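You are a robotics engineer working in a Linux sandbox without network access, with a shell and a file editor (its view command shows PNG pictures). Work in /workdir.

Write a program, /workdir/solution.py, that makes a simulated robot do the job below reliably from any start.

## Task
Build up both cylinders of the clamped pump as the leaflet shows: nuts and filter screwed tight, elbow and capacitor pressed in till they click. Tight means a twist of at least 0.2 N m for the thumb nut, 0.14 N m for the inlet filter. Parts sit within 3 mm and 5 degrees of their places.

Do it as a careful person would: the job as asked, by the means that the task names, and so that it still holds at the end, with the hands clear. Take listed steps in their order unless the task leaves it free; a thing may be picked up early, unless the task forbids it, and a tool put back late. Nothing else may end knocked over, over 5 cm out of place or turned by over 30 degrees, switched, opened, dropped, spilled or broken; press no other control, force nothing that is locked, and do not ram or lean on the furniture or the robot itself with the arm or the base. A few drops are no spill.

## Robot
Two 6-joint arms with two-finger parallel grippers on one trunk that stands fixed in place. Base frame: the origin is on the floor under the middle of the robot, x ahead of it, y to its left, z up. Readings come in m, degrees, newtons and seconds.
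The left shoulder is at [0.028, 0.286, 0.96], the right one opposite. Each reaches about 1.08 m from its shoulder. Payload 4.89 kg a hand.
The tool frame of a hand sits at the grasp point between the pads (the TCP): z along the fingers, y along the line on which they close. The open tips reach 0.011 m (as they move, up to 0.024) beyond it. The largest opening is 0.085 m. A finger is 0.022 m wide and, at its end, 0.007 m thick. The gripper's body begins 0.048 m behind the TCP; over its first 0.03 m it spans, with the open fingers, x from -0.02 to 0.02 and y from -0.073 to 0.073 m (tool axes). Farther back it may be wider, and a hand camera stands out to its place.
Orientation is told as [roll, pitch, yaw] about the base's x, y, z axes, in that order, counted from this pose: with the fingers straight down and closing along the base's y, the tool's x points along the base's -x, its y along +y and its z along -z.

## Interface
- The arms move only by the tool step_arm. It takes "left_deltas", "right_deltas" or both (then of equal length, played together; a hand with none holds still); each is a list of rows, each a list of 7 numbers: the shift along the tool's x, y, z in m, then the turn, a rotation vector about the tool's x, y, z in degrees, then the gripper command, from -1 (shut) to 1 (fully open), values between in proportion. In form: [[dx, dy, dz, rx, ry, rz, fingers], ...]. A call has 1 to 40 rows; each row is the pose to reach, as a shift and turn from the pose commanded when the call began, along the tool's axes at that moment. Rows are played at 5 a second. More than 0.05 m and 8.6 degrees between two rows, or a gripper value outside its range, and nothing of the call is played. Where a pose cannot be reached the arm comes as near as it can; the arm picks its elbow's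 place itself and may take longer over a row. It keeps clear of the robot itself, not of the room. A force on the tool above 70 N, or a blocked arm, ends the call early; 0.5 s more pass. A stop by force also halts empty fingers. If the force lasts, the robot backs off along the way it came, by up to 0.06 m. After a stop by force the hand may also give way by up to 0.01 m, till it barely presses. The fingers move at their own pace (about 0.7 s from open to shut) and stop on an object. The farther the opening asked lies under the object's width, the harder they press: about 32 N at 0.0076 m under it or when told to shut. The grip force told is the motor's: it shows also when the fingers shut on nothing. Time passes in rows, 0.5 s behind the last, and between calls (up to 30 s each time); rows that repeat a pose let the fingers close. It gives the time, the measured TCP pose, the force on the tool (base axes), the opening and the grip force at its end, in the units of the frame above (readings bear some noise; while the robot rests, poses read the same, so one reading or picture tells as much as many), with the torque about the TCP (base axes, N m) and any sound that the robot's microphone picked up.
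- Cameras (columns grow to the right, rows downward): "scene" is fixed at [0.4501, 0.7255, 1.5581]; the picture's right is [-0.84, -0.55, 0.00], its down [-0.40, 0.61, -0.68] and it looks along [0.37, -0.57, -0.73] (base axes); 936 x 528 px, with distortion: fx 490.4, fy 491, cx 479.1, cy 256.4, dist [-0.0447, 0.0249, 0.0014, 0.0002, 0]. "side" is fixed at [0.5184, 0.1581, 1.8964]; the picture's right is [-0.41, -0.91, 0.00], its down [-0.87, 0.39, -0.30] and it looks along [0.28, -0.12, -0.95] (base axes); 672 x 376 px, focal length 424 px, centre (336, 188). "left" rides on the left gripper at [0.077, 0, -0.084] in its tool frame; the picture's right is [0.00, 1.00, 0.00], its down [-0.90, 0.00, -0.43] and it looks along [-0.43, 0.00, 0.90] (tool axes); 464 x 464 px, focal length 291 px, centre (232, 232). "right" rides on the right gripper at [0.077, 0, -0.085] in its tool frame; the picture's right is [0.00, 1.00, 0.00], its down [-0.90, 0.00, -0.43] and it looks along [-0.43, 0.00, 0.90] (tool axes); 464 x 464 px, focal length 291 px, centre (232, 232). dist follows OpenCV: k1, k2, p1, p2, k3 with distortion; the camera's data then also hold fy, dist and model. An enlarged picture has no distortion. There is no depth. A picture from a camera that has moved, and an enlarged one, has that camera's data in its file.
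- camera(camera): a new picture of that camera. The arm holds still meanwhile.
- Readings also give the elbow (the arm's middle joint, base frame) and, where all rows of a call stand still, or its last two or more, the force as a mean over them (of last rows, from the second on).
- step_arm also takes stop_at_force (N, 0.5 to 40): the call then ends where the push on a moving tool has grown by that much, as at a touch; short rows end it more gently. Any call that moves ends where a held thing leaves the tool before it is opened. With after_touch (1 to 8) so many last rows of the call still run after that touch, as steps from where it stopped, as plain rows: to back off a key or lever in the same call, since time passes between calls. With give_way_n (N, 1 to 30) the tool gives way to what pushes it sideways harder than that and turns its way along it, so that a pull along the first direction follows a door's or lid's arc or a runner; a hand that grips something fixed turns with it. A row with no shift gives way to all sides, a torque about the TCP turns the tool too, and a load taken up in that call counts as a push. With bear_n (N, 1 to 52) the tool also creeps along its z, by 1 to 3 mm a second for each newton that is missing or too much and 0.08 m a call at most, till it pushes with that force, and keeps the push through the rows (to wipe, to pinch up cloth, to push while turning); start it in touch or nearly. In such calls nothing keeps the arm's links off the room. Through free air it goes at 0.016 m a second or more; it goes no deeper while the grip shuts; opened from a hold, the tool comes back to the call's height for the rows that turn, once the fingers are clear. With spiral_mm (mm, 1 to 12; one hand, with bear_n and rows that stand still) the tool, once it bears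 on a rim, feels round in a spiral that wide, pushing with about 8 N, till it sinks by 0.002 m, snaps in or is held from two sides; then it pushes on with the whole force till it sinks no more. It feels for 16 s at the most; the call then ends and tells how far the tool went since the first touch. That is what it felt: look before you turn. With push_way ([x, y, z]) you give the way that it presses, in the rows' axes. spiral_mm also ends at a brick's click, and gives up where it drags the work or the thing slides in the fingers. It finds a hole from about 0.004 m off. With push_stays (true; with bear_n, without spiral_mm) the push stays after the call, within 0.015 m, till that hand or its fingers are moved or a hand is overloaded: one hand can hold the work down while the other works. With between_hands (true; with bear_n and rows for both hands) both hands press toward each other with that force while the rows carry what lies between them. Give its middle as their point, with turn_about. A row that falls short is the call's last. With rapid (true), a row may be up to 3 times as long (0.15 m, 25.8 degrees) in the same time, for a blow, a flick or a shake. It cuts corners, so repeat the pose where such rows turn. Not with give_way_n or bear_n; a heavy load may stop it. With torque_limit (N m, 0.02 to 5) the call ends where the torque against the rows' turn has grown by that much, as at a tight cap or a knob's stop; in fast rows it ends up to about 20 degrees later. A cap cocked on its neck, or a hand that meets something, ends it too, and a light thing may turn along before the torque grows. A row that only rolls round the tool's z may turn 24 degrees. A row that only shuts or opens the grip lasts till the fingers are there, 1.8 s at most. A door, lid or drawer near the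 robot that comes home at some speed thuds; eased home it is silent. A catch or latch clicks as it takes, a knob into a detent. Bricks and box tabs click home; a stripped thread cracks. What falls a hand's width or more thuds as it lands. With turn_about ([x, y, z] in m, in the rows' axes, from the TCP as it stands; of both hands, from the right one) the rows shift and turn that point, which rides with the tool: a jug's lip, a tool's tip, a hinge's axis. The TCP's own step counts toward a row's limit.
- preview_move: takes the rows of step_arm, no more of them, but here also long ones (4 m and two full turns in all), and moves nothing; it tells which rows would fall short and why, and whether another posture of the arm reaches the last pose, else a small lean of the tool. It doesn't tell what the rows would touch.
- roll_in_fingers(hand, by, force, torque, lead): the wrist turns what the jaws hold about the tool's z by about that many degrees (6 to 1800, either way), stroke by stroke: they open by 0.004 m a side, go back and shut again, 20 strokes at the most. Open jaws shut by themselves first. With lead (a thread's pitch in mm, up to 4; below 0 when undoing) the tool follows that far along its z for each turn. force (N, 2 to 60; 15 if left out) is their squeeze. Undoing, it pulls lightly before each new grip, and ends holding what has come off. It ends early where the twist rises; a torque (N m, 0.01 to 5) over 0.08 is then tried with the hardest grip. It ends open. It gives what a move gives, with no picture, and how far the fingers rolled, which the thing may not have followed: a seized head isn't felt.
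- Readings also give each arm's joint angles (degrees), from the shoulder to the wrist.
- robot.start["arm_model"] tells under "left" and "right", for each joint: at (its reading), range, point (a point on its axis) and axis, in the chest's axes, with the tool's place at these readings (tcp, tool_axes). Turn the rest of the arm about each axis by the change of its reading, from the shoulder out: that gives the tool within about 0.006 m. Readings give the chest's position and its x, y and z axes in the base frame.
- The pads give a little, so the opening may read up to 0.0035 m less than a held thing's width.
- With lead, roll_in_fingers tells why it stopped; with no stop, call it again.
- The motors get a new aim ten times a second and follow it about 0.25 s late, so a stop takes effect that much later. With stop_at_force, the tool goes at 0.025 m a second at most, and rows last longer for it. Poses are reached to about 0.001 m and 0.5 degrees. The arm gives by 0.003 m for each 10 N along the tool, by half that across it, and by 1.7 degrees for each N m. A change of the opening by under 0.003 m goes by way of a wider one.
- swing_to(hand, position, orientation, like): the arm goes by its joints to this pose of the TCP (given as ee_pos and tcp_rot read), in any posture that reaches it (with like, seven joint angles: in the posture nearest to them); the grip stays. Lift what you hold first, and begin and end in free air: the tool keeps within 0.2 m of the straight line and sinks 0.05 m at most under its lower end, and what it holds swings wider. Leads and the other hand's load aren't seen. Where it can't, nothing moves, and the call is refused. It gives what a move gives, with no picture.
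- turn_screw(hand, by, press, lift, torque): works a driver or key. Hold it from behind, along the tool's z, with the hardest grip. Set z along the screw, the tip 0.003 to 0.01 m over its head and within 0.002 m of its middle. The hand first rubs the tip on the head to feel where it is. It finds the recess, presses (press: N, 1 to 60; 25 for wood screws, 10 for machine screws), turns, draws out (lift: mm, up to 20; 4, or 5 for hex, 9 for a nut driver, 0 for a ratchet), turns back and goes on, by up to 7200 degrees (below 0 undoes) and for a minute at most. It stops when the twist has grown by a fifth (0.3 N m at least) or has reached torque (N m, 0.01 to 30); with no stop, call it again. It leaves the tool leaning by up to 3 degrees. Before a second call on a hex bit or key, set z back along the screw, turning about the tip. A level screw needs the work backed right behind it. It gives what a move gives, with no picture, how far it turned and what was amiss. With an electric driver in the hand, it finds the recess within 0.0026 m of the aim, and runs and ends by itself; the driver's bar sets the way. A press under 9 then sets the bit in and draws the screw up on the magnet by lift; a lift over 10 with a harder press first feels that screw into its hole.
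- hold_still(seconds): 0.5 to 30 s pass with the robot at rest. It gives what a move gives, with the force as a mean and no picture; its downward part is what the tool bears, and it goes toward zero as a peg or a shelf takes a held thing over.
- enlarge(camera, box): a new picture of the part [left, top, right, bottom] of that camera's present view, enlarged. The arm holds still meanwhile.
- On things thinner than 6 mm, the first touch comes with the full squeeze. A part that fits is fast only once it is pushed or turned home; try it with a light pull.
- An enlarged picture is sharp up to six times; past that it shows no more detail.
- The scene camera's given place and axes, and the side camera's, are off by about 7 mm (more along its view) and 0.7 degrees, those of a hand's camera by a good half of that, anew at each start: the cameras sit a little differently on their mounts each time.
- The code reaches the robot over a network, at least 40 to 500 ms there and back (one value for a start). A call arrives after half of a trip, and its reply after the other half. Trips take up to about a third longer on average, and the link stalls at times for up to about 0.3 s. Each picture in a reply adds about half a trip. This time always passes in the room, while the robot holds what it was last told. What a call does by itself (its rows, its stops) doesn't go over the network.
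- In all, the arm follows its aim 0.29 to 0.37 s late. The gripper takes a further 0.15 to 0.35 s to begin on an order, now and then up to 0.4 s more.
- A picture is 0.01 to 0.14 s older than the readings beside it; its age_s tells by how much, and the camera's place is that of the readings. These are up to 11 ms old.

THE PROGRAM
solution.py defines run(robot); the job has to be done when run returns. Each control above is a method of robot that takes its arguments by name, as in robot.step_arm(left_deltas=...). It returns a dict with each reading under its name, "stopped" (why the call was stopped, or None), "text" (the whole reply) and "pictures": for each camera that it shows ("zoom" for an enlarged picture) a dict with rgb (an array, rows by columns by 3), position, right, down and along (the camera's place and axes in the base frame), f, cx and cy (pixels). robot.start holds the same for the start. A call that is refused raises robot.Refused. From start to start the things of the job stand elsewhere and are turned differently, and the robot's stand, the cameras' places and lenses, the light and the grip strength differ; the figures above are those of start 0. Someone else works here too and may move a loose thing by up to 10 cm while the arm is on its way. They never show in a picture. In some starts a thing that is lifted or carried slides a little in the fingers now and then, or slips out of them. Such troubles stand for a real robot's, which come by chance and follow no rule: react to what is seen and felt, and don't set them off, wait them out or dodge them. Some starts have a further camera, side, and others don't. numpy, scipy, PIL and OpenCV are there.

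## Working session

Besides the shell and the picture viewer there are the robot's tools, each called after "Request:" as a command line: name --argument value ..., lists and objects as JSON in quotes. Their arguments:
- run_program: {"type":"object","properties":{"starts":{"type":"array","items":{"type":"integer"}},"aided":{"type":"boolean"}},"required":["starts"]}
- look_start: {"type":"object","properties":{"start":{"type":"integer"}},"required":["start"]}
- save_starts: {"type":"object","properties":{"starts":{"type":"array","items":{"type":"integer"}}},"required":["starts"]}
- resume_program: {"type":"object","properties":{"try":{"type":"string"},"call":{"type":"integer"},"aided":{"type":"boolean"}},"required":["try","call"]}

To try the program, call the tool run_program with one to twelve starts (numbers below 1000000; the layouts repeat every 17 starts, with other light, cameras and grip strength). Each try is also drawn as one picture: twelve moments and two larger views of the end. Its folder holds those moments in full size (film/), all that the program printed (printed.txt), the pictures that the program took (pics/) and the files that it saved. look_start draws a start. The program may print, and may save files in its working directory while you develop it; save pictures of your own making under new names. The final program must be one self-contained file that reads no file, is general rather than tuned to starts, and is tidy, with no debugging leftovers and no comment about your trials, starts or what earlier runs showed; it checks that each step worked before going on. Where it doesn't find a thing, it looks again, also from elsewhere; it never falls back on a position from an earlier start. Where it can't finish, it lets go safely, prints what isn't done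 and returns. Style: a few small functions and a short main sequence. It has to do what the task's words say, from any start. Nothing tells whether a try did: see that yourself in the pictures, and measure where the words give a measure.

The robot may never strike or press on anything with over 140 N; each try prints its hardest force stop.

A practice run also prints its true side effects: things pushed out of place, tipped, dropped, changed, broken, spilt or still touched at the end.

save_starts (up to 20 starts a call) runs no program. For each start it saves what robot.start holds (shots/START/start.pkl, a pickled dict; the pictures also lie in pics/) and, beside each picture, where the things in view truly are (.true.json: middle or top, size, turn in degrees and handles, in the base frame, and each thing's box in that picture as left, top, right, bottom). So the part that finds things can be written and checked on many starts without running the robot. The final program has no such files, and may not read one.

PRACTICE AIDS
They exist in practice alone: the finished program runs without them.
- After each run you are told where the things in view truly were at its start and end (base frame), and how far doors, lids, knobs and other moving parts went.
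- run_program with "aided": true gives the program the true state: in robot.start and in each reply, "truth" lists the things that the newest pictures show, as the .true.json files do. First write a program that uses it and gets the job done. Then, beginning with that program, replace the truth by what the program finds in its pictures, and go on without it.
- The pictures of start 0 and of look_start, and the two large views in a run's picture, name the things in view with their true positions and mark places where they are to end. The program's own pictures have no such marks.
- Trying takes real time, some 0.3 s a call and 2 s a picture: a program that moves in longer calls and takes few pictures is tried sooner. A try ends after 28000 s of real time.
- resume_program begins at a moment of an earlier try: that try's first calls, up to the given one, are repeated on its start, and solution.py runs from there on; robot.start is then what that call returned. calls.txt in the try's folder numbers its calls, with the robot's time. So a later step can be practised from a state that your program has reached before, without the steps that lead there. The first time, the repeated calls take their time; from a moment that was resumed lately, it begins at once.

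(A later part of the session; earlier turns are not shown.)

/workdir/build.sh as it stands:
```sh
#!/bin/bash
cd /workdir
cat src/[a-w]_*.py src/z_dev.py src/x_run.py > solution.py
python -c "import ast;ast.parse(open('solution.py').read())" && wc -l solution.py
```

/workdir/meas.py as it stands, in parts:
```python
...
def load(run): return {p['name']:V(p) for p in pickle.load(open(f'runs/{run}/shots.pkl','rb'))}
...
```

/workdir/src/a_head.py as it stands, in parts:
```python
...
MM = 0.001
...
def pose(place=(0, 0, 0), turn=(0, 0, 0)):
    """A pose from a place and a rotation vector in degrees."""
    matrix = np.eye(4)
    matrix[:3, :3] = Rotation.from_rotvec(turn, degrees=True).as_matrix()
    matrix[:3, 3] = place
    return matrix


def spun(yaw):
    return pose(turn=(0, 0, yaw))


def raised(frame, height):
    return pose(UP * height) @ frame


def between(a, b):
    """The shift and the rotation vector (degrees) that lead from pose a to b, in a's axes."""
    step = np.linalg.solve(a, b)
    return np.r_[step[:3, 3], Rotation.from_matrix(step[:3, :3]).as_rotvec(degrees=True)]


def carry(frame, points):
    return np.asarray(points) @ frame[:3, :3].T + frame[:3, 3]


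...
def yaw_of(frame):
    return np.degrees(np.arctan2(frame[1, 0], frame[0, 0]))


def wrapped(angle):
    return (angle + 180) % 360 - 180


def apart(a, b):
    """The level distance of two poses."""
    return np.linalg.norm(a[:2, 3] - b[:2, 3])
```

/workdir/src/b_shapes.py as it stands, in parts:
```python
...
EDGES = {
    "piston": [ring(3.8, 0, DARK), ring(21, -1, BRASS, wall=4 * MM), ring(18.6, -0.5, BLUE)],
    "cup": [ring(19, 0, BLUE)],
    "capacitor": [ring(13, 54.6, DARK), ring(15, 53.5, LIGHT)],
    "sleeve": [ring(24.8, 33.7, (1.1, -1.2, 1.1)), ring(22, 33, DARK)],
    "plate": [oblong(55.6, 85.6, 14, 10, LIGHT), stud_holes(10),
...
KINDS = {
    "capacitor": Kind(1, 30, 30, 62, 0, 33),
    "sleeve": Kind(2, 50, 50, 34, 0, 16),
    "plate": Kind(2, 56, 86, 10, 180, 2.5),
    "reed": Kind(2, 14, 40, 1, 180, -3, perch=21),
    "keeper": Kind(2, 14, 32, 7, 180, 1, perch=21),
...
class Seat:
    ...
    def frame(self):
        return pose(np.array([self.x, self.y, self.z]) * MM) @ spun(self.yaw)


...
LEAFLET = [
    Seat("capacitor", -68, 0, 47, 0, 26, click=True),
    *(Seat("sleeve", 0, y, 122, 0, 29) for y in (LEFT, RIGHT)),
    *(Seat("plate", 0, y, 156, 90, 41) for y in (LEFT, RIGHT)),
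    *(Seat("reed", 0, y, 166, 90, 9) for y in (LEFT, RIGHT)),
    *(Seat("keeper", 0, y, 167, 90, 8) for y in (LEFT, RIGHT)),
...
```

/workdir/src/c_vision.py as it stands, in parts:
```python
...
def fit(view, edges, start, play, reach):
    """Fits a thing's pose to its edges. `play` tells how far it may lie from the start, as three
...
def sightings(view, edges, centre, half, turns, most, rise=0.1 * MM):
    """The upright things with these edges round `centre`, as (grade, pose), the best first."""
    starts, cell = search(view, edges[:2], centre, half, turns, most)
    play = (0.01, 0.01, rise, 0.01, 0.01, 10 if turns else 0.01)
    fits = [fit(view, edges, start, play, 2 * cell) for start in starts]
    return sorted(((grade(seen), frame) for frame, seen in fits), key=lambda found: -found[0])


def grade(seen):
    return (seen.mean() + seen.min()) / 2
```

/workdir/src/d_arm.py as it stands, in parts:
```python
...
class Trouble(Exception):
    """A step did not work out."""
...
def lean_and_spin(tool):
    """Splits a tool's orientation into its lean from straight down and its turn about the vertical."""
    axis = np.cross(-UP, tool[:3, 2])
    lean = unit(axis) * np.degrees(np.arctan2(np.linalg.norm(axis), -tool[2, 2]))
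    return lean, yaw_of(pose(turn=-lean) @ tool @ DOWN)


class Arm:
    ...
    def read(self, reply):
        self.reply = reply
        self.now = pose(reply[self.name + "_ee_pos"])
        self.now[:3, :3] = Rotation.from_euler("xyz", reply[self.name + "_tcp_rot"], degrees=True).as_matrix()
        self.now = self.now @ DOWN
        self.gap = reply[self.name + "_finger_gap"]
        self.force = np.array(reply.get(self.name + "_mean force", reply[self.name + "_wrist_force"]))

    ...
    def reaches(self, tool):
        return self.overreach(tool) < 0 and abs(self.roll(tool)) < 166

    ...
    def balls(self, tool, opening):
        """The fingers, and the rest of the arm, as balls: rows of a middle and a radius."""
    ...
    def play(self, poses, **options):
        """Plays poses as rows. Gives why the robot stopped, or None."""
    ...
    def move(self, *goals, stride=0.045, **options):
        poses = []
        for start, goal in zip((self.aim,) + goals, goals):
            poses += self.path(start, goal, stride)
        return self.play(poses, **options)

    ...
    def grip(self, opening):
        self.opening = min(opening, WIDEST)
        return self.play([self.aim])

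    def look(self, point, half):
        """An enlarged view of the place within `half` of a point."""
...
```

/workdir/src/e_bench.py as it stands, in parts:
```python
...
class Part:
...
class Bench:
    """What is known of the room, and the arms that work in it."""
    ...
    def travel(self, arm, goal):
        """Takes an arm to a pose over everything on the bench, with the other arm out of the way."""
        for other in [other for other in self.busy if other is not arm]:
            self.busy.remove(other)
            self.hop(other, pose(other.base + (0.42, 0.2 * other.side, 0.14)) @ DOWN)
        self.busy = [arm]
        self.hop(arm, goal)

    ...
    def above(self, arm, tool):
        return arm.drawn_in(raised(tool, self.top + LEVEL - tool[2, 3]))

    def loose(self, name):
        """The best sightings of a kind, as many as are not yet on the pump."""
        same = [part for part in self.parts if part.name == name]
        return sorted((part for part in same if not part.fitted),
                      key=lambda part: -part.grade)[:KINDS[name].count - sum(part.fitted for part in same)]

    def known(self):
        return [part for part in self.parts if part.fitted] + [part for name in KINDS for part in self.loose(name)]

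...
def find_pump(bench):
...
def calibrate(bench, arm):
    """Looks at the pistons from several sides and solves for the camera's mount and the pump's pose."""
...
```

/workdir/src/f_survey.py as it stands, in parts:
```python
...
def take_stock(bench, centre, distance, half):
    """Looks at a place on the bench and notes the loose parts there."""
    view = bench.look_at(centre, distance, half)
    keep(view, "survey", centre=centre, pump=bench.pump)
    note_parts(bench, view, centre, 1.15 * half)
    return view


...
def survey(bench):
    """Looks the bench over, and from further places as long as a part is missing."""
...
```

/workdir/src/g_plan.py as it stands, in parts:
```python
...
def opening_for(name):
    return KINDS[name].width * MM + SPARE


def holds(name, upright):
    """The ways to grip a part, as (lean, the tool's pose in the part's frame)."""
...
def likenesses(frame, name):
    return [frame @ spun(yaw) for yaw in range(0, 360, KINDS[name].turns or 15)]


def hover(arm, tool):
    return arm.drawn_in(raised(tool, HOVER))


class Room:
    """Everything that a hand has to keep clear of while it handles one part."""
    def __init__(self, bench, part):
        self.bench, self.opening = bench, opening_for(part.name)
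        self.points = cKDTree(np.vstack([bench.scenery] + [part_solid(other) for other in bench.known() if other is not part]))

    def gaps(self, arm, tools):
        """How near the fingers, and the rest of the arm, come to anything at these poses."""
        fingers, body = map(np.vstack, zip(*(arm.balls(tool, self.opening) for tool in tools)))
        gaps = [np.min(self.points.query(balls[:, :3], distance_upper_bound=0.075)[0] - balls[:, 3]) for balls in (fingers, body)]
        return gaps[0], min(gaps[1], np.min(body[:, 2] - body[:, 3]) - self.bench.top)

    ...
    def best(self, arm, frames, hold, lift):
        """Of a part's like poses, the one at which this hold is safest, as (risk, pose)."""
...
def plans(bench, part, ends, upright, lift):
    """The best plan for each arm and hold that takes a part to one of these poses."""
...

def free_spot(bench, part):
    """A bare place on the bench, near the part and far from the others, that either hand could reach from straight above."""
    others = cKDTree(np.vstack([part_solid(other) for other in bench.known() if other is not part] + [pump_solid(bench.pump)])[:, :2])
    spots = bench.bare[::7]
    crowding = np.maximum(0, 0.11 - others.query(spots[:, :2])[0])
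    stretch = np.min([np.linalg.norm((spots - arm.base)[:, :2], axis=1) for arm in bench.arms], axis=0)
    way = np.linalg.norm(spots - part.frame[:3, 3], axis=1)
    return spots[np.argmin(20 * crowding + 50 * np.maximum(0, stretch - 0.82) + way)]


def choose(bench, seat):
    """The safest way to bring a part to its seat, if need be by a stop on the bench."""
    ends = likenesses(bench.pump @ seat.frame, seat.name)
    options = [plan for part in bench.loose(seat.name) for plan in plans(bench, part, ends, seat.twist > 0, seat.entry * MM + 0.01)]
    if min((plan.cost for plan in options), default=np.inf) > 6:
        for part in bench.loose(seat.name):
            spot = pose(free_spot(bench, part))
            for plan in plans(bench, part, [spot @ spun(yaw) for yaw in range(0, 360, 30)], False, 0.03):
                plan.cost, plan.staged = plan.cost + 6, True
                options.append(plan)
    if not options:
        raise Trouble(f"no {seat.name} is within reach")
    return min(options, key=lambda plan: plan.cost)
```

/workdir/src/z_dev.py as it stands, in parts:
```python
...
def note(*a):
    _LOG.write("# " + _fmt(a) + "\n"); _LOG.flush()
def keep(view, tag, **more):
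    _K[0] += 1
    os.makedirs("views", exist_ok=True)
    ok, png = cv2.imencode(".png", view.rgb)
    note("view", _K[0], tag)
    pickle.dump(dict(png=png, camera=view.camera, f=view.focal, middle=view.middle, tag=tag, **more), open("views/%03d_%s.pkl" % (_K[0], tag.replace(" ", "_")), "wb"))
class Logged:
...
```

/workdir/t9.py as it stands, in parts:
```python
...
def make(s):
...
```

```bash
cd /workdir && cat > t10.py <<'E'
from t9 import *
def seq(s):
    b=make(s); out=[]; t=time.time()
    if s==1:
        p=b.loose('pipe')[0]; p.frame=pose((0.647,0.202,0.72))@spun(-39+90)
    if s==10:
        p=b.loose('pipe')[0]; p.frame=pose((1.093,-0.345,0.72))@spun(157+90)
    for seat in LEAFLET:
        for _ in range(3):
            try: pl=choose(b,seat)
            except Trouble as e: out.append('!!'+str(e)); break
            room=Room(b,pl.part); b.busy=[pl.arm]
            ga=room.gaps(pl.arm,[pl.start@pl.hold]); gb=room.gaps(pl.arm,[pl.end@pl.hold])
            lean=np.linalg.norm(lean_and_spin(pl.start@pl.hold)[0])
            if pl.cost>3 or lean>1: out.append('%s%s %s c%.1f t%d (%d,%d|%d,%d)'%(seat.name,'*' if pl.staged else '',pl.arm.name[0],pl.cost,round(lean),*[min(99,1000*x) for x in ga+gb]))
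            pl.part.frame=pl.end
            if not pl.staged: pl.part.fitted=True; break
    return s,out,time.time()-t
if __name__=='__main__':
    from multiprocessing import Pool
    with Pool(2) as p:
        for s,o,t in p.imap(seq,[int(a) for a in sys.argv[1:]] or range(17)): print(s,'%ds'%t,'; '.join(o),flush=True)
E
export OMP_NUM_THREADS=1 OPENBLAS_NUM_THREADS=1; time timeout 570 python t10.py 0 14 5 9
```

```text
0 20s capacitor l c0.4 t7 (34,42|9,16); sleeve r c3.7 t7 (17,8|8,16); reed l c5.3 t7 (6,26|0,22); reed r c5.6 t7 (6,27|0,22); keeper r c1.6 t7 (10,43|3,24); keeper l c1.9 t7 (10,43|3,24); gasket l c0.6 t7 (8,41|5,35); gasket r c0.9 t7 (8,41|5,35); nut l c3.5 t0 (44,28|0,32); nut l c3.2 t0 (42,36|0,32); nut r c3.5 t0 (99,36|0,32); nut l c3.7 t0 (25,19|0,32); elbow l c0.9 t7 (99,52|5,35); pipe r c2.9 t29 (52,46|30,41)
14 19s capacitor r c0.5 t7 (34,25|9,16); sleeve r c1.8 t14 (41,19|8,12); reed r c5.3 t7 (6,26|0,22); reed* l c6.5 t0 (6,25|99,29); reed* l c6.0 t0 (99,29|99,29); reed* l c6.0 t0 (99,29|99,29); keeper l c1.6 t7 (10,43|3,24); keeper r c1.9 t7 (10,43|3,24); gasket r c0.6 t7 (8,41|5,35); gasket l c2.7 t28 (9,39|5,27); inlet head l c0.7 t7 (12,29|10,41); nut r c3.2 t0 (28,25|0,32); nut r c3.2 t0 (44,36|0,32); nut r c3.2 t0 (9,30|0,32); nut r c4.1 t0 (22,15|0,32); elbow r c20.4 t35 (44,-8|6,32); pipe r c3.2 t33 (99,43|29,38)
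5 37s capacitor r c0.4 t7 (25,47|9,16); sleeve l c1.9 t14 (65,51|8,12); reed r c5.3 t7 (6,26|0,22); reed l c5.7 t14 (7,27|0,19); keeper l c1.6 t7 (10,43|3,24); keeper r c1.9 t7 (10,43|3,24); gasket r c0.6 t7 (8,41|5,35); gasket l c1.8 t21 (9,41|5,30); nut r c3.2 t0 (99,36|0,32); nut r c3.2 t0 (11,19|0,32); nut* l c8.0 t21 (13,16|40,37); nut* l c6.0 t0 (40,36|40,36); nut* l c6.0 t0 (40,36|40,36); nut* l c6.0 t0 (40,36|40,36); nut* l c6.0 t0 (40,36|40,36); nut* l c6.0 t0 (40,36|40,36); filter* l c7.5 t21 (45,25|99,59)
9 21s capacitor r c0.4 t7 (26,46|9,16); sleeve r c0.4 t7 (99,51|8,16); plate r c0.5 t14 (13,22|11,29); reed r c5.3 t7 (6,27|0,22); reed r c5.3 t7 (6,26|0,22); keeper r c1.6 t7 (10,43|3,24); keeper r c1.6 t7 (10,43|3,24); gasket r c0.6 t7 (8,41|5,35); gasket r c0.6 t7 (8,41|5,35); nut r c3.1 t0 (29,20|0,32); nut r c3.1 t0 (31,33|0,32); nut r c3.2 t0 (23,20|0,32); nut* r c12.8 t28 (5,5|37,34); nut r c3.1 t0 (46,36|0,32); elbow r c1.1 t7 (29,33|6,36); pipe r c0.5 t7 (99,60|31,52)
real	1m1.065s
user	1m37.325s
sys	0m0.790s
```

```bash
cd /workdir && python - <<'E'
s=open('src/g_plan.py').read()
s=s.replace('''        """How near the fingers, and the rest of the arm, come to anything at these poses."""
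        fingers, body = map(np.vstack, zip(*(arm.balls(tool, self.opening) for tool in tools)))
''','''        """How near the fingers, and the rest of the arm, come to anything but what lies under the tips."""
        fingers, body = map(np.vstack, zip(*(arm.balls(tool, self.opening) for tool in tools)))
        fingers[:, 2] += self.underfoot
''')
s=s.replace('''        self.bench, self.opening = bench, opening_for(part.name)
''','''        self.bench, self.opening = bench, opening_for(part.name)
        self.underfoot = (8 - min(KINDS[part.name].tips, 2)) * MM
''')
s=s.replace('''def free_spot(bench, part):
    """A bare place on the bench, near the part and far from the others, that either hand could reach from straight above."""''','''def free_spot(bench, part, arm):
    """A bare place on the bench, near the part and far from the others, that this arm reaches from straight above."""''')
s=s.replace("stretch = np.min([np.linalg.norm((spots - arm.base)[:, :2], axis=1) for arm in bench.arms], axis=0)","stretch = np.linalg.norm((spots - arm.base)[:, :2], axis=1)")
s=s.replace('''        for part in bench.loose(seat.name):
            spot = pose(free_spot(bench, part))
            for plan in plans(''','''        nearer = min(bench.arms, key=lambda arm: apart(pose(arm.base), ends[0]))
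        for part in bench.loose(seat.name):
            spot = pose(free_spot(bench, part, nearer))
            for plan in plans(''').replace("False, 0.03):\n                plan.cost, plan.staged = plan.cost + 6, True\n                options.append(plan)","False, 0.03):\n                plan.cost, plan.staged = plan.cost + 4, True\n                options += [plan] * int(apart(spot, part.frame) > 0.04)").replace("default=np.inf) > 6:","default=np.inf) > 4:")
open('src/g_plan.py','w').write(s)
E
sed -i 's/pl.cost>3 or lean>1/pl.cost>2 or lean>15/' t10.py; rm tmp/parts{1,10,14,16}.pkl
export OMP_NUM_THREADS=1 OPENBLAS_NUM_THREADS=1; time timeout 570 python t10.py
```

```text
0 18s sleeve r c3.7 t7 (18,8|8,16); pipe r c2.9 t29 (55,46|33,41)
1 19s 
2 20s gasket r c1.2 t21 (20,41|13,30); inlet head r c1.6 t21 (13,16|16,37); pipe r c1.3 t17 (47,35|34,48)
3 16s sleeve r c3.3 t21 (59,37|8,9); filter* l c6.0 t21 (25,16|49,59); pipe r c1.9 t21 (69,49|32,46)
4 19s nut r c2.2 t0 (12,9|6,32); filter* l c5.0 t14 (34,21|56,60); pipe r c1.8 t20 (29,37|32,48)
5 22s gasket l c1.5 t21 (20,41|13,30); nut* l c6.0 t21 (14,16|99,37); nut* r c23.7 t42 (33,-7|26,23); filter* r c18.3 t21 (46,-5|99,59)
6 18s nut l c4.0 t0 (9,6|6,32)
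7 18s inlet head* l c4.3 t0 (31,24|99,39); !!no inlet head is within reach; pipe r c2.5 t28 (52,22|37,42)
8 21s 
9 19s nut* r c9.5 t7 (1,9|42,37)multiprocessing.pool.RemoteTraceback: 
"""
Traceback (most recent call last):
  File "/workdir/t10.py", line 7, in seq
    p=b.loose('pipe')[0]; p.frame=pose((1.093,-0.345,0.72))@spun(157+90)
      ~~~~~~~~~~~~~~~^^^
IndexError: list index out of range
"""

The above exception was the direct cause of the following exception:

Traceback (most recent call last):
  File "/workdir/t10.py", line 22, in <module>
    for s,o,t in p.imap(seq,[int(a) for a in sys.argv[1:]] or range(17)): print(s,'%ds'%t,'; '.join(o),flush=True)
                 ~~~~~~^^^^^^^^^^^^^^^^^^^^^^^^^^^^^^^^^^^^^^^^^^^^^^^^^
IndexError: list index out of range

real	2m35.746s
user	5m1.545s
sys	0m1.906s
```

```bash
cd /workdir && sed -i 's/abs(self.roll(tool)) < 166/abs(self.roll(tool)) < 170/' src/d_arm.py && python - <<'E'
s=open('src/g_plan.py').read()
s=s.replace("[spot @ spun(yaw) for yaw in range(0, 360, 30)], False, 0.03)","stops, False, 0.03)")
s=s.replace("            for plan in plans(bench, part, stops","            stops = [spot @ spun(yaw_of(end) + more) for end in ends[::2] for more in (-50, 0, 50)[:1 + 2 * (len(ends) < 3)]]\n            for plan in plans(bench, part, stops")
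open('src/g_plan.py','w').write(s)
s=open('t10.py').read()
a=s.index("    if s==1:"); b=s.index("    for seat in LEAFLET")
s=s[:a]+"    patch(s,b)\n"+s[b:]
s=s.replace("def seq(s):","""def patch(s,b):
    if s==10: b.parts.append(Part('pipe',pose((1.093,-0.345,0.72))@spun(157+90),1))
    if s==14: b.parts.append(Part('pipe',pose((1.097,-0.396,0.72))@spun(-121+90),1))
def seq(s):""")
open('t10.py','w').write(s)
E
cat > t11.py <<'E'
from t10 import *
def bare(s):
    b=make(s); patch(s,b); out=[]
    for part in b.known():
        L=carry(np.linalg.inv(b.pump),part.frame[:3,3])
        if L[0]<0.05 or abs(L[1])>0.2: continue
        room=Room(b,part); best=(np.inf,)
        for arm in b.arms:
            for lean,hold in holds(part.name,False):
                r,fr=room.best(arm,likenesses(part.frame,part.name),hold,0.03)
                if r+(lean/20)**2<best[0]: best=(r+(lean/20)**2,arm,lean,fr@hold)
        if best[0]>2: out.append('%s (%d,%d) %s c%.1f t%d gaps %d %d'%(part.name,L[0]*1e3,L[1]*1e3,best[1].name[0],best[0],best[2],*[min(99,1e3*x) for x in room.gaps(best[1],[best[3]])]))
    return s,out
if __name__=='__main__':
    from multiprocessing import Pool
    with Pool(2) as p:
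        for s,o in p.imap(bare,range(17)): print(s,'; '.join(o),flush=True)
E
export OMP_NUM_THREADS=1 OPENBLAS_NUM_THREADS=1; time timeout 570 python t10.py 7 10 11 12 13 14 15 16; python t11.py
```

```text
7 19s inlet head* l c4.7 t0 (31,24|56,39); pipe r c2.5 t28 (52,22|37,42)
10 21s nut* l c21.5 t42 (22,11|29,-3); elbow r c2.8 t7 (15,10|10,35); filter* r c7.3 t35 (62,51|42,56); pipe r c3.6 t34 (99,47|34,39)
11 19s pipe r c2.0 t21 (99,49|32,46)
12 19s nut* l c9.5 t21 (4,7|99,37); elbow r c47.1 t28 (53,-27|15,38); filter* r c5.8 t21 (99,15|48,59); pipe r c2.2 t24 (46,43|33,44)
13 20s 
14 14s reed l c3.3 t28 (18,24|9,13); gasket l c2.4 t28 (20,39|13,27); elbow r c20.3 t35 (46,-8|11,32); pipe r c3.2 t33 (99,43|32,38)
15 27s reed l c3.3 t28 (18,26|9,13); gasket l c2.4 t28 (20,39|13,27); nut* r c5.5 t7 (10,16|99,37); nut* l c5.7 t21 (25,16|99,37); filter* l c4.9 t7 (16,16|99,60); pipe r c1.6 t20 (45,43|32,48)
16 24s sleeve r c4.9 t28 (99,49|8,8); gasket r c2.1 t28 (20,39|13,27); nut* r c4.2 t7 (99,37|99,37); nut* r c7.2 t14 (2,15|99,37)
0 sleeve (103,-47) r c3.1 t7 gaps 18 8
1 
2 
3 
4 
5 nut (194,36) r c4.6 t42 gaps 33 19
6 
7 
8 
9 nut (82,-17) r c4.2 t21 gaps 6 8
10 elbow (102,4) r c2.4 t7 gaps 15 10
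11 
12 nut (145,38) l c5.2 t21 gaps 4 7; elbow (140,82) l c20.3 t14 gaps 21 -11; filter (188,-46) r c2.6 t21 gaps 20 11
13 
14 elbow (187,40) r c5.0 t42 gaps 43 16
15 
16 nut (77,105) r c3.1 t14 gaps 2 15
real	2m28.530s
user	3m55.283s
sys	0m1.717s
```

```bash
cd /workdir && python - <<'E'
import json,glob
f=sorted(glob.glob('shots/0/pics/*.true.json'))[0]
print(f, json.dumps(json.load(open(f)))[:900])
E
cat > src/h_hands.py <<'E'
# ---------------------------------------------------------------- picking up and putting on

def size_of(name):
    kind = KINDS[name]
    return max(np.hypot(kind.width, kind.length * (kind.turns > 0)), kind.height) / 2 * MM


def middle_of(name, frame):
    return carry(frame, (0, 0, KINDS[name].height / 2 * MM))


def aligned(frame, name, like):
    """Of a part's like poses, the one turned most nearly like the given one."""
    turns = KINDS[name].turns or 1e-6
    return frame @ spun(turns * round(wrapped(yaw_of(like) - yaw_of(frame)) / turns))


def spot(arm, name, frame, wide=0.015):
    """Looks for an upright part near a pose. Gives its pose, or None."""
    view = arm.look(middle_of(name, frame), size_of(name) + wide)
    found = sightings(view, EDGES[name], frame[:3, 3], size_of(name) + wide, KINDS[name].turns, 3, rise=0.3 * MM)
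    keep(view, "spot " + name, name=name, frame=frame, found=found[:1])
    note("spot", name, *[(round(mark, 2), (between(frame, aligned(at, name, frame)) * [1e3, 1e3, 1e3, 1, 1, 1]).round(1).tolist()) for mark, at in found[:2]])
    return aligned(found[0][1], name, frame) if found and found[0][0] > 0.55 else None


def pick(bench, plan):
    """Takes the part up. Gives its pose in the tool's frame."""
    arm, part = plan.arm, plan.part
    arm.opening = opening_for(part.name)
    bench.travel(arm, hover(arm, plan.start @ plan.hold))
    frame = spot(arm, part.name, plan.start)
    if frame is None:
        bench.parts.remove(part)
        take_stock(bench, plan.start[:3, 3], 0.4, 0.16)
        raise Trouble(f"the {part.name} is not where it was")
    part.frame = frame
    tool = frame @ plan.hold
    if arm.move(raised(tool, 0.03), tool, stride=0.005, stop_at_force=6):
        arm.move(hover(arm, tool))
        raise Trouble(f"the fingers met something on the way to the {part.name}")
    arm.grip(0)
    held = np.linalg.solve(arm.now, frame)
    held[1, 3] = np.linalg.inv(plan.hold)[1, 3]
    gap = arm.gap
    if abs(gap - KINDS[part.name].width * MM) > 0.004:
        arm.grip(opening_for(part.name))
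        arm.move(hover(arm, tool))
        raise Trouble(f"the fingers closed to {gap:.3f} m on the {part.name}")
    if arm.move(raised(tool, 0.02), stride=0.007) or arm.move(hover(arm, tool)):
        raise Trouble(f"the {part.name} was lost")
    return held


def in_hand(arm, name, held):
    """Sees how the part lies in the fingers."""
    frame = arm.now @ held
    view = arm.look(middle_of(name, frame), size_of(name) + 0.008)
    fitted, seen = fit(view, EDGES[name], frame, (1 * MM, 2 * MM, 1 * MM, 3, 1, 1 if KINDS[name].turns else 0.01), 2 * MM)
    keep(view, "hand " + name, name=name, frame=frame, found=[(grade(seen), fitted)], tool=arm.now, truth=arm.robot.truth)
    note("in hand", name, seen, (between(frame, fitted) * [1e3, 1e3, 1e3, 1, 1, 1]).round(2))
    return np.linalg.solve(arm.now, fitted)


def let_go(arm, name):
    arm.grip(opening_for(name) - 0.002)
    arm.move(raised(arm.aim, 0.02), stride=0.007)
    arm.move(hover(arm, arm.aim))


def put_on(bench, plan, seat, held):
    arm, end = plan.arm, plan.end

    def tool(height):
        return raised(end, height * MM) @ np.linalg.inv(held)

    def report(what):
        note(what, (between(end, arm.now @ held) * [1e3, 1e3, 1e3, 1, 1, 1]).round(2), "force", arm.force)
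        return between(end, arm.now @ held)[2] / MM

    bench.travel(arm, tool(seat.entry + 12))
    held = in_hand(arm, seat.name, held)
    arm.move(tool(seat.entry + 2))
    report("over")
    rest = max(-KINDS[seat.name].tips + 0.7, 0) if KINDS[seat.name].tips < 0 else -1.5
    arm.move(tool(seat.entry - 4), stride=0.001, stop_at_force=4) or arm.move(tool(rest), stride=0.002, stop_at_force=5)
    height = report("down")
    if height > max(rest, 0) + 1.5 and not seat.twist and not (seat.click and height < seat.entry - 3):
        arm.play([arm.aim] * 3, bear_n=10, spiral_mm=3, push_way=(-arm.aim[2, :3]).tolist())
        report("spiral")
    if seat.click:
        for force in (15, 30, 45):
            arm.play([arm.aim] * 8, bear_n=force, push_way=(-arm.aim[2, :3]).tolist())
            report("press")
            if "click" in arm.reply["text"]:
                break
    if seat.twist:
        for _ in range(3):
            arm.read(arm.robot.roll_in_fingers(hand=arm.name, by=1080, lead=1, torque=1.4 * seat.twist))
            arm.aim, arm.landings = arm.now.copy(), 1
            report("rolled")
            keep(arm.look(middle_of(seat.name, end), 0.03), "rolled", name=seat.name, frame=end, found=[], truth=arm.robot.truth)
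            if "twist" in arm.reply["text"].lower():
                break
    let_go(arm, seat.name)
    spot(arm, seat.name, end)
    note("truth", near_truth(arm.robot.truth, bench.pump))


def set_down(bench, plan, held):
    arm, name = plan.arm, plan.part.name
    bench.travel(arm, raised(plan.end, 0.03) @ np.linalg.inv(held))
    held = in_hand(arm, name, held)
    arm.move(raised(plan.end, 0.003) @ np.linalg.inv(held))
    arm.move(raised(plan.end, -0.003) @ np.linalg.inv(held), stride=0.0007, stop_at_force=2)
    let_go(arm, name)


def build(bench, seat):
    for _ in range(4):
        try:
            plan = choose(bench, seat)
            note("PLAN", seat.name, plan.arm.name, plan.cost, plan.staged, "lean", lean_and_spin(plan.start @ plan.hold)[0], plan.start[:3, 3])
            held = pick(bench, plan)
            if plan.staged:
                set_down(bench, plan, held)
                plan.part.frame = plan.end
                continue
            put_on(bench, plan, seat, held)
            plan.part.frame, plan.part.fitted = plan.end, True
            return
        except Trouble as trouble:
            note("TROUBLE", trouble)
    raise Trouble(f"the {seat.name} is not on")


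E
cat >> src/z_dev.py <<'E'
def near_truth(truth, pump):
    out = []
    for t in truth or []:
        at = t.get("middle") or t.get("top")
        local = carry(np.linalg.inv(pump), at) * 1e3
        if local[2] > 60:
            out.append(f"{t.get('name', t.get('what'))} {local.round(1).tolist()} {t.get('turn')}")
    return "; ".join(out)
E
cat > src/x_run.py <<'E'
def run(robot):
    robot = Logged(robot)
    bench = Bench(robot)
    find_pump(bench)
    for arm in sorted(bench.arms, key=lambda arm: arm not in bench.busy):
        calibrate(bench, arm)
        note("pump", arm.name, arm.pump[:3, 3], yaw_of(arm.pump), arm.reply["clock"])
    bench.pump = min(bench.arms, key=lambda arm: np.linalg.norm(arm.base - bench.pump[:3, 3])).pump
    survey(bench)
    for seat in LEAFLET:
        build(bench, seat)
E
./build.sh
```

```text
shots/0/pics/000_left.true.json {"time_s": 0.0, "things": [{"name": "short sleeve", "centre": [0.718, 0.278, 0.737], "size": [0.05, 0.05, 0.034], "yaw": 160.0, "tilt": 0, "foot_top_z": [0.72, 0.754], "box": [283, 240, 315, 274]}, {"name": "ported valve plate", "centre": [0.621, 0.337, 0.73], "size": [0.056, 0.086, 0.02], "yaw": 6.0, "tilt": 0, "foot_top_z": [0.72, 0.739], "box": [311, 184, 367, 221]}, {"name": "valve reed", "centre": [0.874, 0.313, 0.742], "size": [0.014, 0.04, 0.001], "yaw": -82.0, "tilt": 0, "foot_top_z": [0.741, 0.742], "box": [305, 319, 313, 334]}, {"name": "reed keeper", "centre": [0.881, 0.266, 0.744], "size": [0.014, 0.032, 0.007], "yaw": -82.0, "tilt": 0, "foot_top_z": [0.741, 0.748], "box": [281, 323, 289, 338]}, {"name": "head gasket", "centre": [0.863, 0.384, 0.742], "size": [0.056, 0.086, 0.002], "yaw": -82.0, "tilt": 0, "foot_top_z": [0.741, 0.743], "box": [332, 308, 345, 340]}, {"name": "
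1072 solution.py
```

```bash
cd /workdir && python - <<'E'
s=open('src/z_dev.py').read()
a=s.index("def near_truth")
s=s[:a]+'''def near_truth(truth, pump):
    out = []
    for t in (truth.get("things", []) if isinstance(truth, dict) else truth) or []:
        local = carry(np.linalg.inv(pump), t["centre"]) * 1e3
        if local[2] > 60:
            out.append(f"{t['name'].split()[-1]} {local[:2].round().tolist()} z{[round(z * 1e3 - 720) for z in t['foot_top_z']]} y{t['yaw']} t{t['tilt']}")
    return "; ".join(out)
'''
open('src/z_dev.py','w').write(s)
E
./build.sh
```

```text
1071 solution.py
```

Request:
run_program --starts '[0,8]' --aided true

```text
start 0: the program crashed; ended at 279 s after 102 calls; force stops 0; side effects: none; picture: runs/011_start0/film.png
truly, at the start (base frame, m): short sleeve middle [0.718, 0.278, 0.737], turned 160.0 degrees; ported valve plate middle [0.621, 0.337, 0.73], turned 6.0 degrees; valve reed middle [0.874, 0.313, 0.742], turned -82.0 degrees; reed keeper middle [0.881, 0.266, 0.744], turned -82.0 degrees; head gasket middle [0.863, 0.384, 0.742], turned -82.0 degrees; inlet head middle [0.674, 0.474, 0.733], turned -38.0 degrees; short sleeve middle [0.896, -0.046, 0.737], turned -1.0 degrees; ported valve plate middle [0.702, -0.238, 0.73], turned -103.0 degrees; valve reed middle [0.889, -0.286, 0.742], turned -92.0 degrees; reed keeper middle [0.89, -0.238, 0.744], turned -92.0 degrees; head gasket middle [0.886, -0.358, 0.742], turned -92.0 degrees; outlet head middle [0.76, -0.449, 0.733], turned 22.0 degrees; cross pipe middle [1.065, -0.234, 0.74], turned -114.0 degrees; thumb nut middle [0.68, 0.192, 0.726], turned 63.0 degrees; thumb nut middle [0.905, 0.092, 0.726], turned -86.0 degrees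; thumb nut middle [0.62, 0.007, 0.726], turned -75.0 degrees
truly, at the end (base frame, m): short sleeve middle [0.791, 0.066, 0.859], turned 145.0 degrees; ported valve plate middle [0.621, 0.337, 0.73], turned 6.0 degrees; valve reed middle [0.874, 0.313, 0.742], turned -82.0 degrees; reed keeper middle [0.881, 0.266, 0.744], turned -82.0 degrees; head gasket middle [0.863, 0.384, 0.742], turned -82.0 degrees; inlet head middle [0.674, 0.474, 0.733], turned -38.0 degrees; short sleeve middle [0.896, -0.046, 0.737], turned -1.0 degrees; ported valve plate middle [0.702, -0.238, 0.73], turned -103.0 degrees; valve reed middle [0.889, -0.286, 0.742], turned -92.0 degrees; reed keeper middle [0.89, -0.238, 0.744], turned -92.0 degrees; head gasket middle [0.886, -0.358, 0.742], turned -92.0 degrees; outlet head middle [0.76, -0.449, 0.733], turned 22.0 degrees; cross pipe middle [1.065, -0.234, 0.74], turned -114.0 degrees; thumb nut middle [0.68, 0.192, 0.726], turned 63.0 degrees; thumb nut middle [0.905, 0.092, 0.726], turned -86.0 degrees; thumb nut middle [0.62, 0.007, 0.726], turned -75.0 degrees
Traceback (most recent call last):
  File "solution.py", line 1071, in run
    build(bench, seat)
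    ~~~~~^^^^^^^^^^^^^
  File "solution.py", line 1022, in build
    raise Trouble(f"the {seat.name} is not on")
<run_path>.Trouble: the sleeve is not on

start 8: the program crashed; ended at 211 s after 84 calls; force stops 0; side effects: none; picture: runs/011_start8/film.png
truly, at the start (base frame, m): short sleeve middle [0.673, 0.102, 0.737], turned -172.0 degrees; ported valve plate middle [0.623, 0.215, 0.73], turned 121.0 degrees; valve reed middle [0.825, 0.219, 0.742], turned -90.0 degrees; reed keeper middle [0.825, 0.171, 0.744], turned -90.0 degrees; head gasket middle [0.826, 0.291, 0.742], turned -90.0 degrees; inlet head middle [0.704, 0.377, 0.733], turned -22.0 degrees; short sleeve middle [0.558, -0.277, 0.737], turned -112.0 degrees; ported valve plate middle [0.693, -0.384, 0.73], turned -96.0 degrees; valve reed middle [0.828, -0.395, 0.742], turned -92.0 degrees; reed keeper middle [0.83, -0.347, 0.744], turned -92.0 degrees; head gasket middle [0.826, -0.467, 0.742], turned -92.0 degrees; outlet head middle [0.625, -0.501, 0.733], turned 106.0 degrees; cross pipe middle [0.903, -0.026, 0.74], turned -68.0 degrees; thumb nut middle [0.86, -0.203, 0.726], turned -5.0 degrees; thumb nut middle [0.671, -0.269, 0.726], turned -74.0 degrees; thumb nut middle [0.659, -0.32, 0.726], turned 19.0 degrees
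truly, at the end (base frame, m): short sleeve middle [0.673, 0.102, 0.737], turned -172.0 degrees; ported valve plate middle [0.623, 0.215, 0.73], turned 121.0 degrees; valve reed middle [0.825, 0.219, 0.742], turned -90.0 degrees; reed keeper middle [0.825, 0.171, 0.744], turned -90.0 degrees; head gasket middle [0.826, 0.291, 0.742], turned -90.0 degrees; inlet head middle [0.704, 0.377, 0.733], turned -22.0 degrees; short sleeve middle [0.558, -0.277, 0.737], turned -112.0 degrees; ported valve plate middle [0.693, -0.384, 0.73], turned -96.0 degrees; valve reed middle [0.828, -0.395, 0.742], turned -92.0 degrees; reed keeper middle [0.83, -0.347, 0.744], turned -92.0 degrees; head gasket middle [0.826, -0.467, 0.742], turned -92.0 degrees; outlet head middle [0.625, -0.501, 0.733], turned 106.0 degrees; cross pipe middle [0.903, -0.026, 0.74], turned -68.0 degrees; thumb nut middle [0.86, -0.203, 0.726], turned -5.0 degrees; thumb nut middle [0.671, -0.269, 0.726], turned -74.0 degrees; thumb nut middle [0.659, -0.32, 0.726], turned 19.0 degrees
Traceback (most recent call last):
  File "solution.py", line 1071, in run
    build(bench, seat)
    ~~~~~^^^^^^^^^^^^^
  File "solution.py", line 1022, in build
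    raise Trouble(f"the {seat.name} is not on")
<run_path>.Trouble: the sleeve is not on
```

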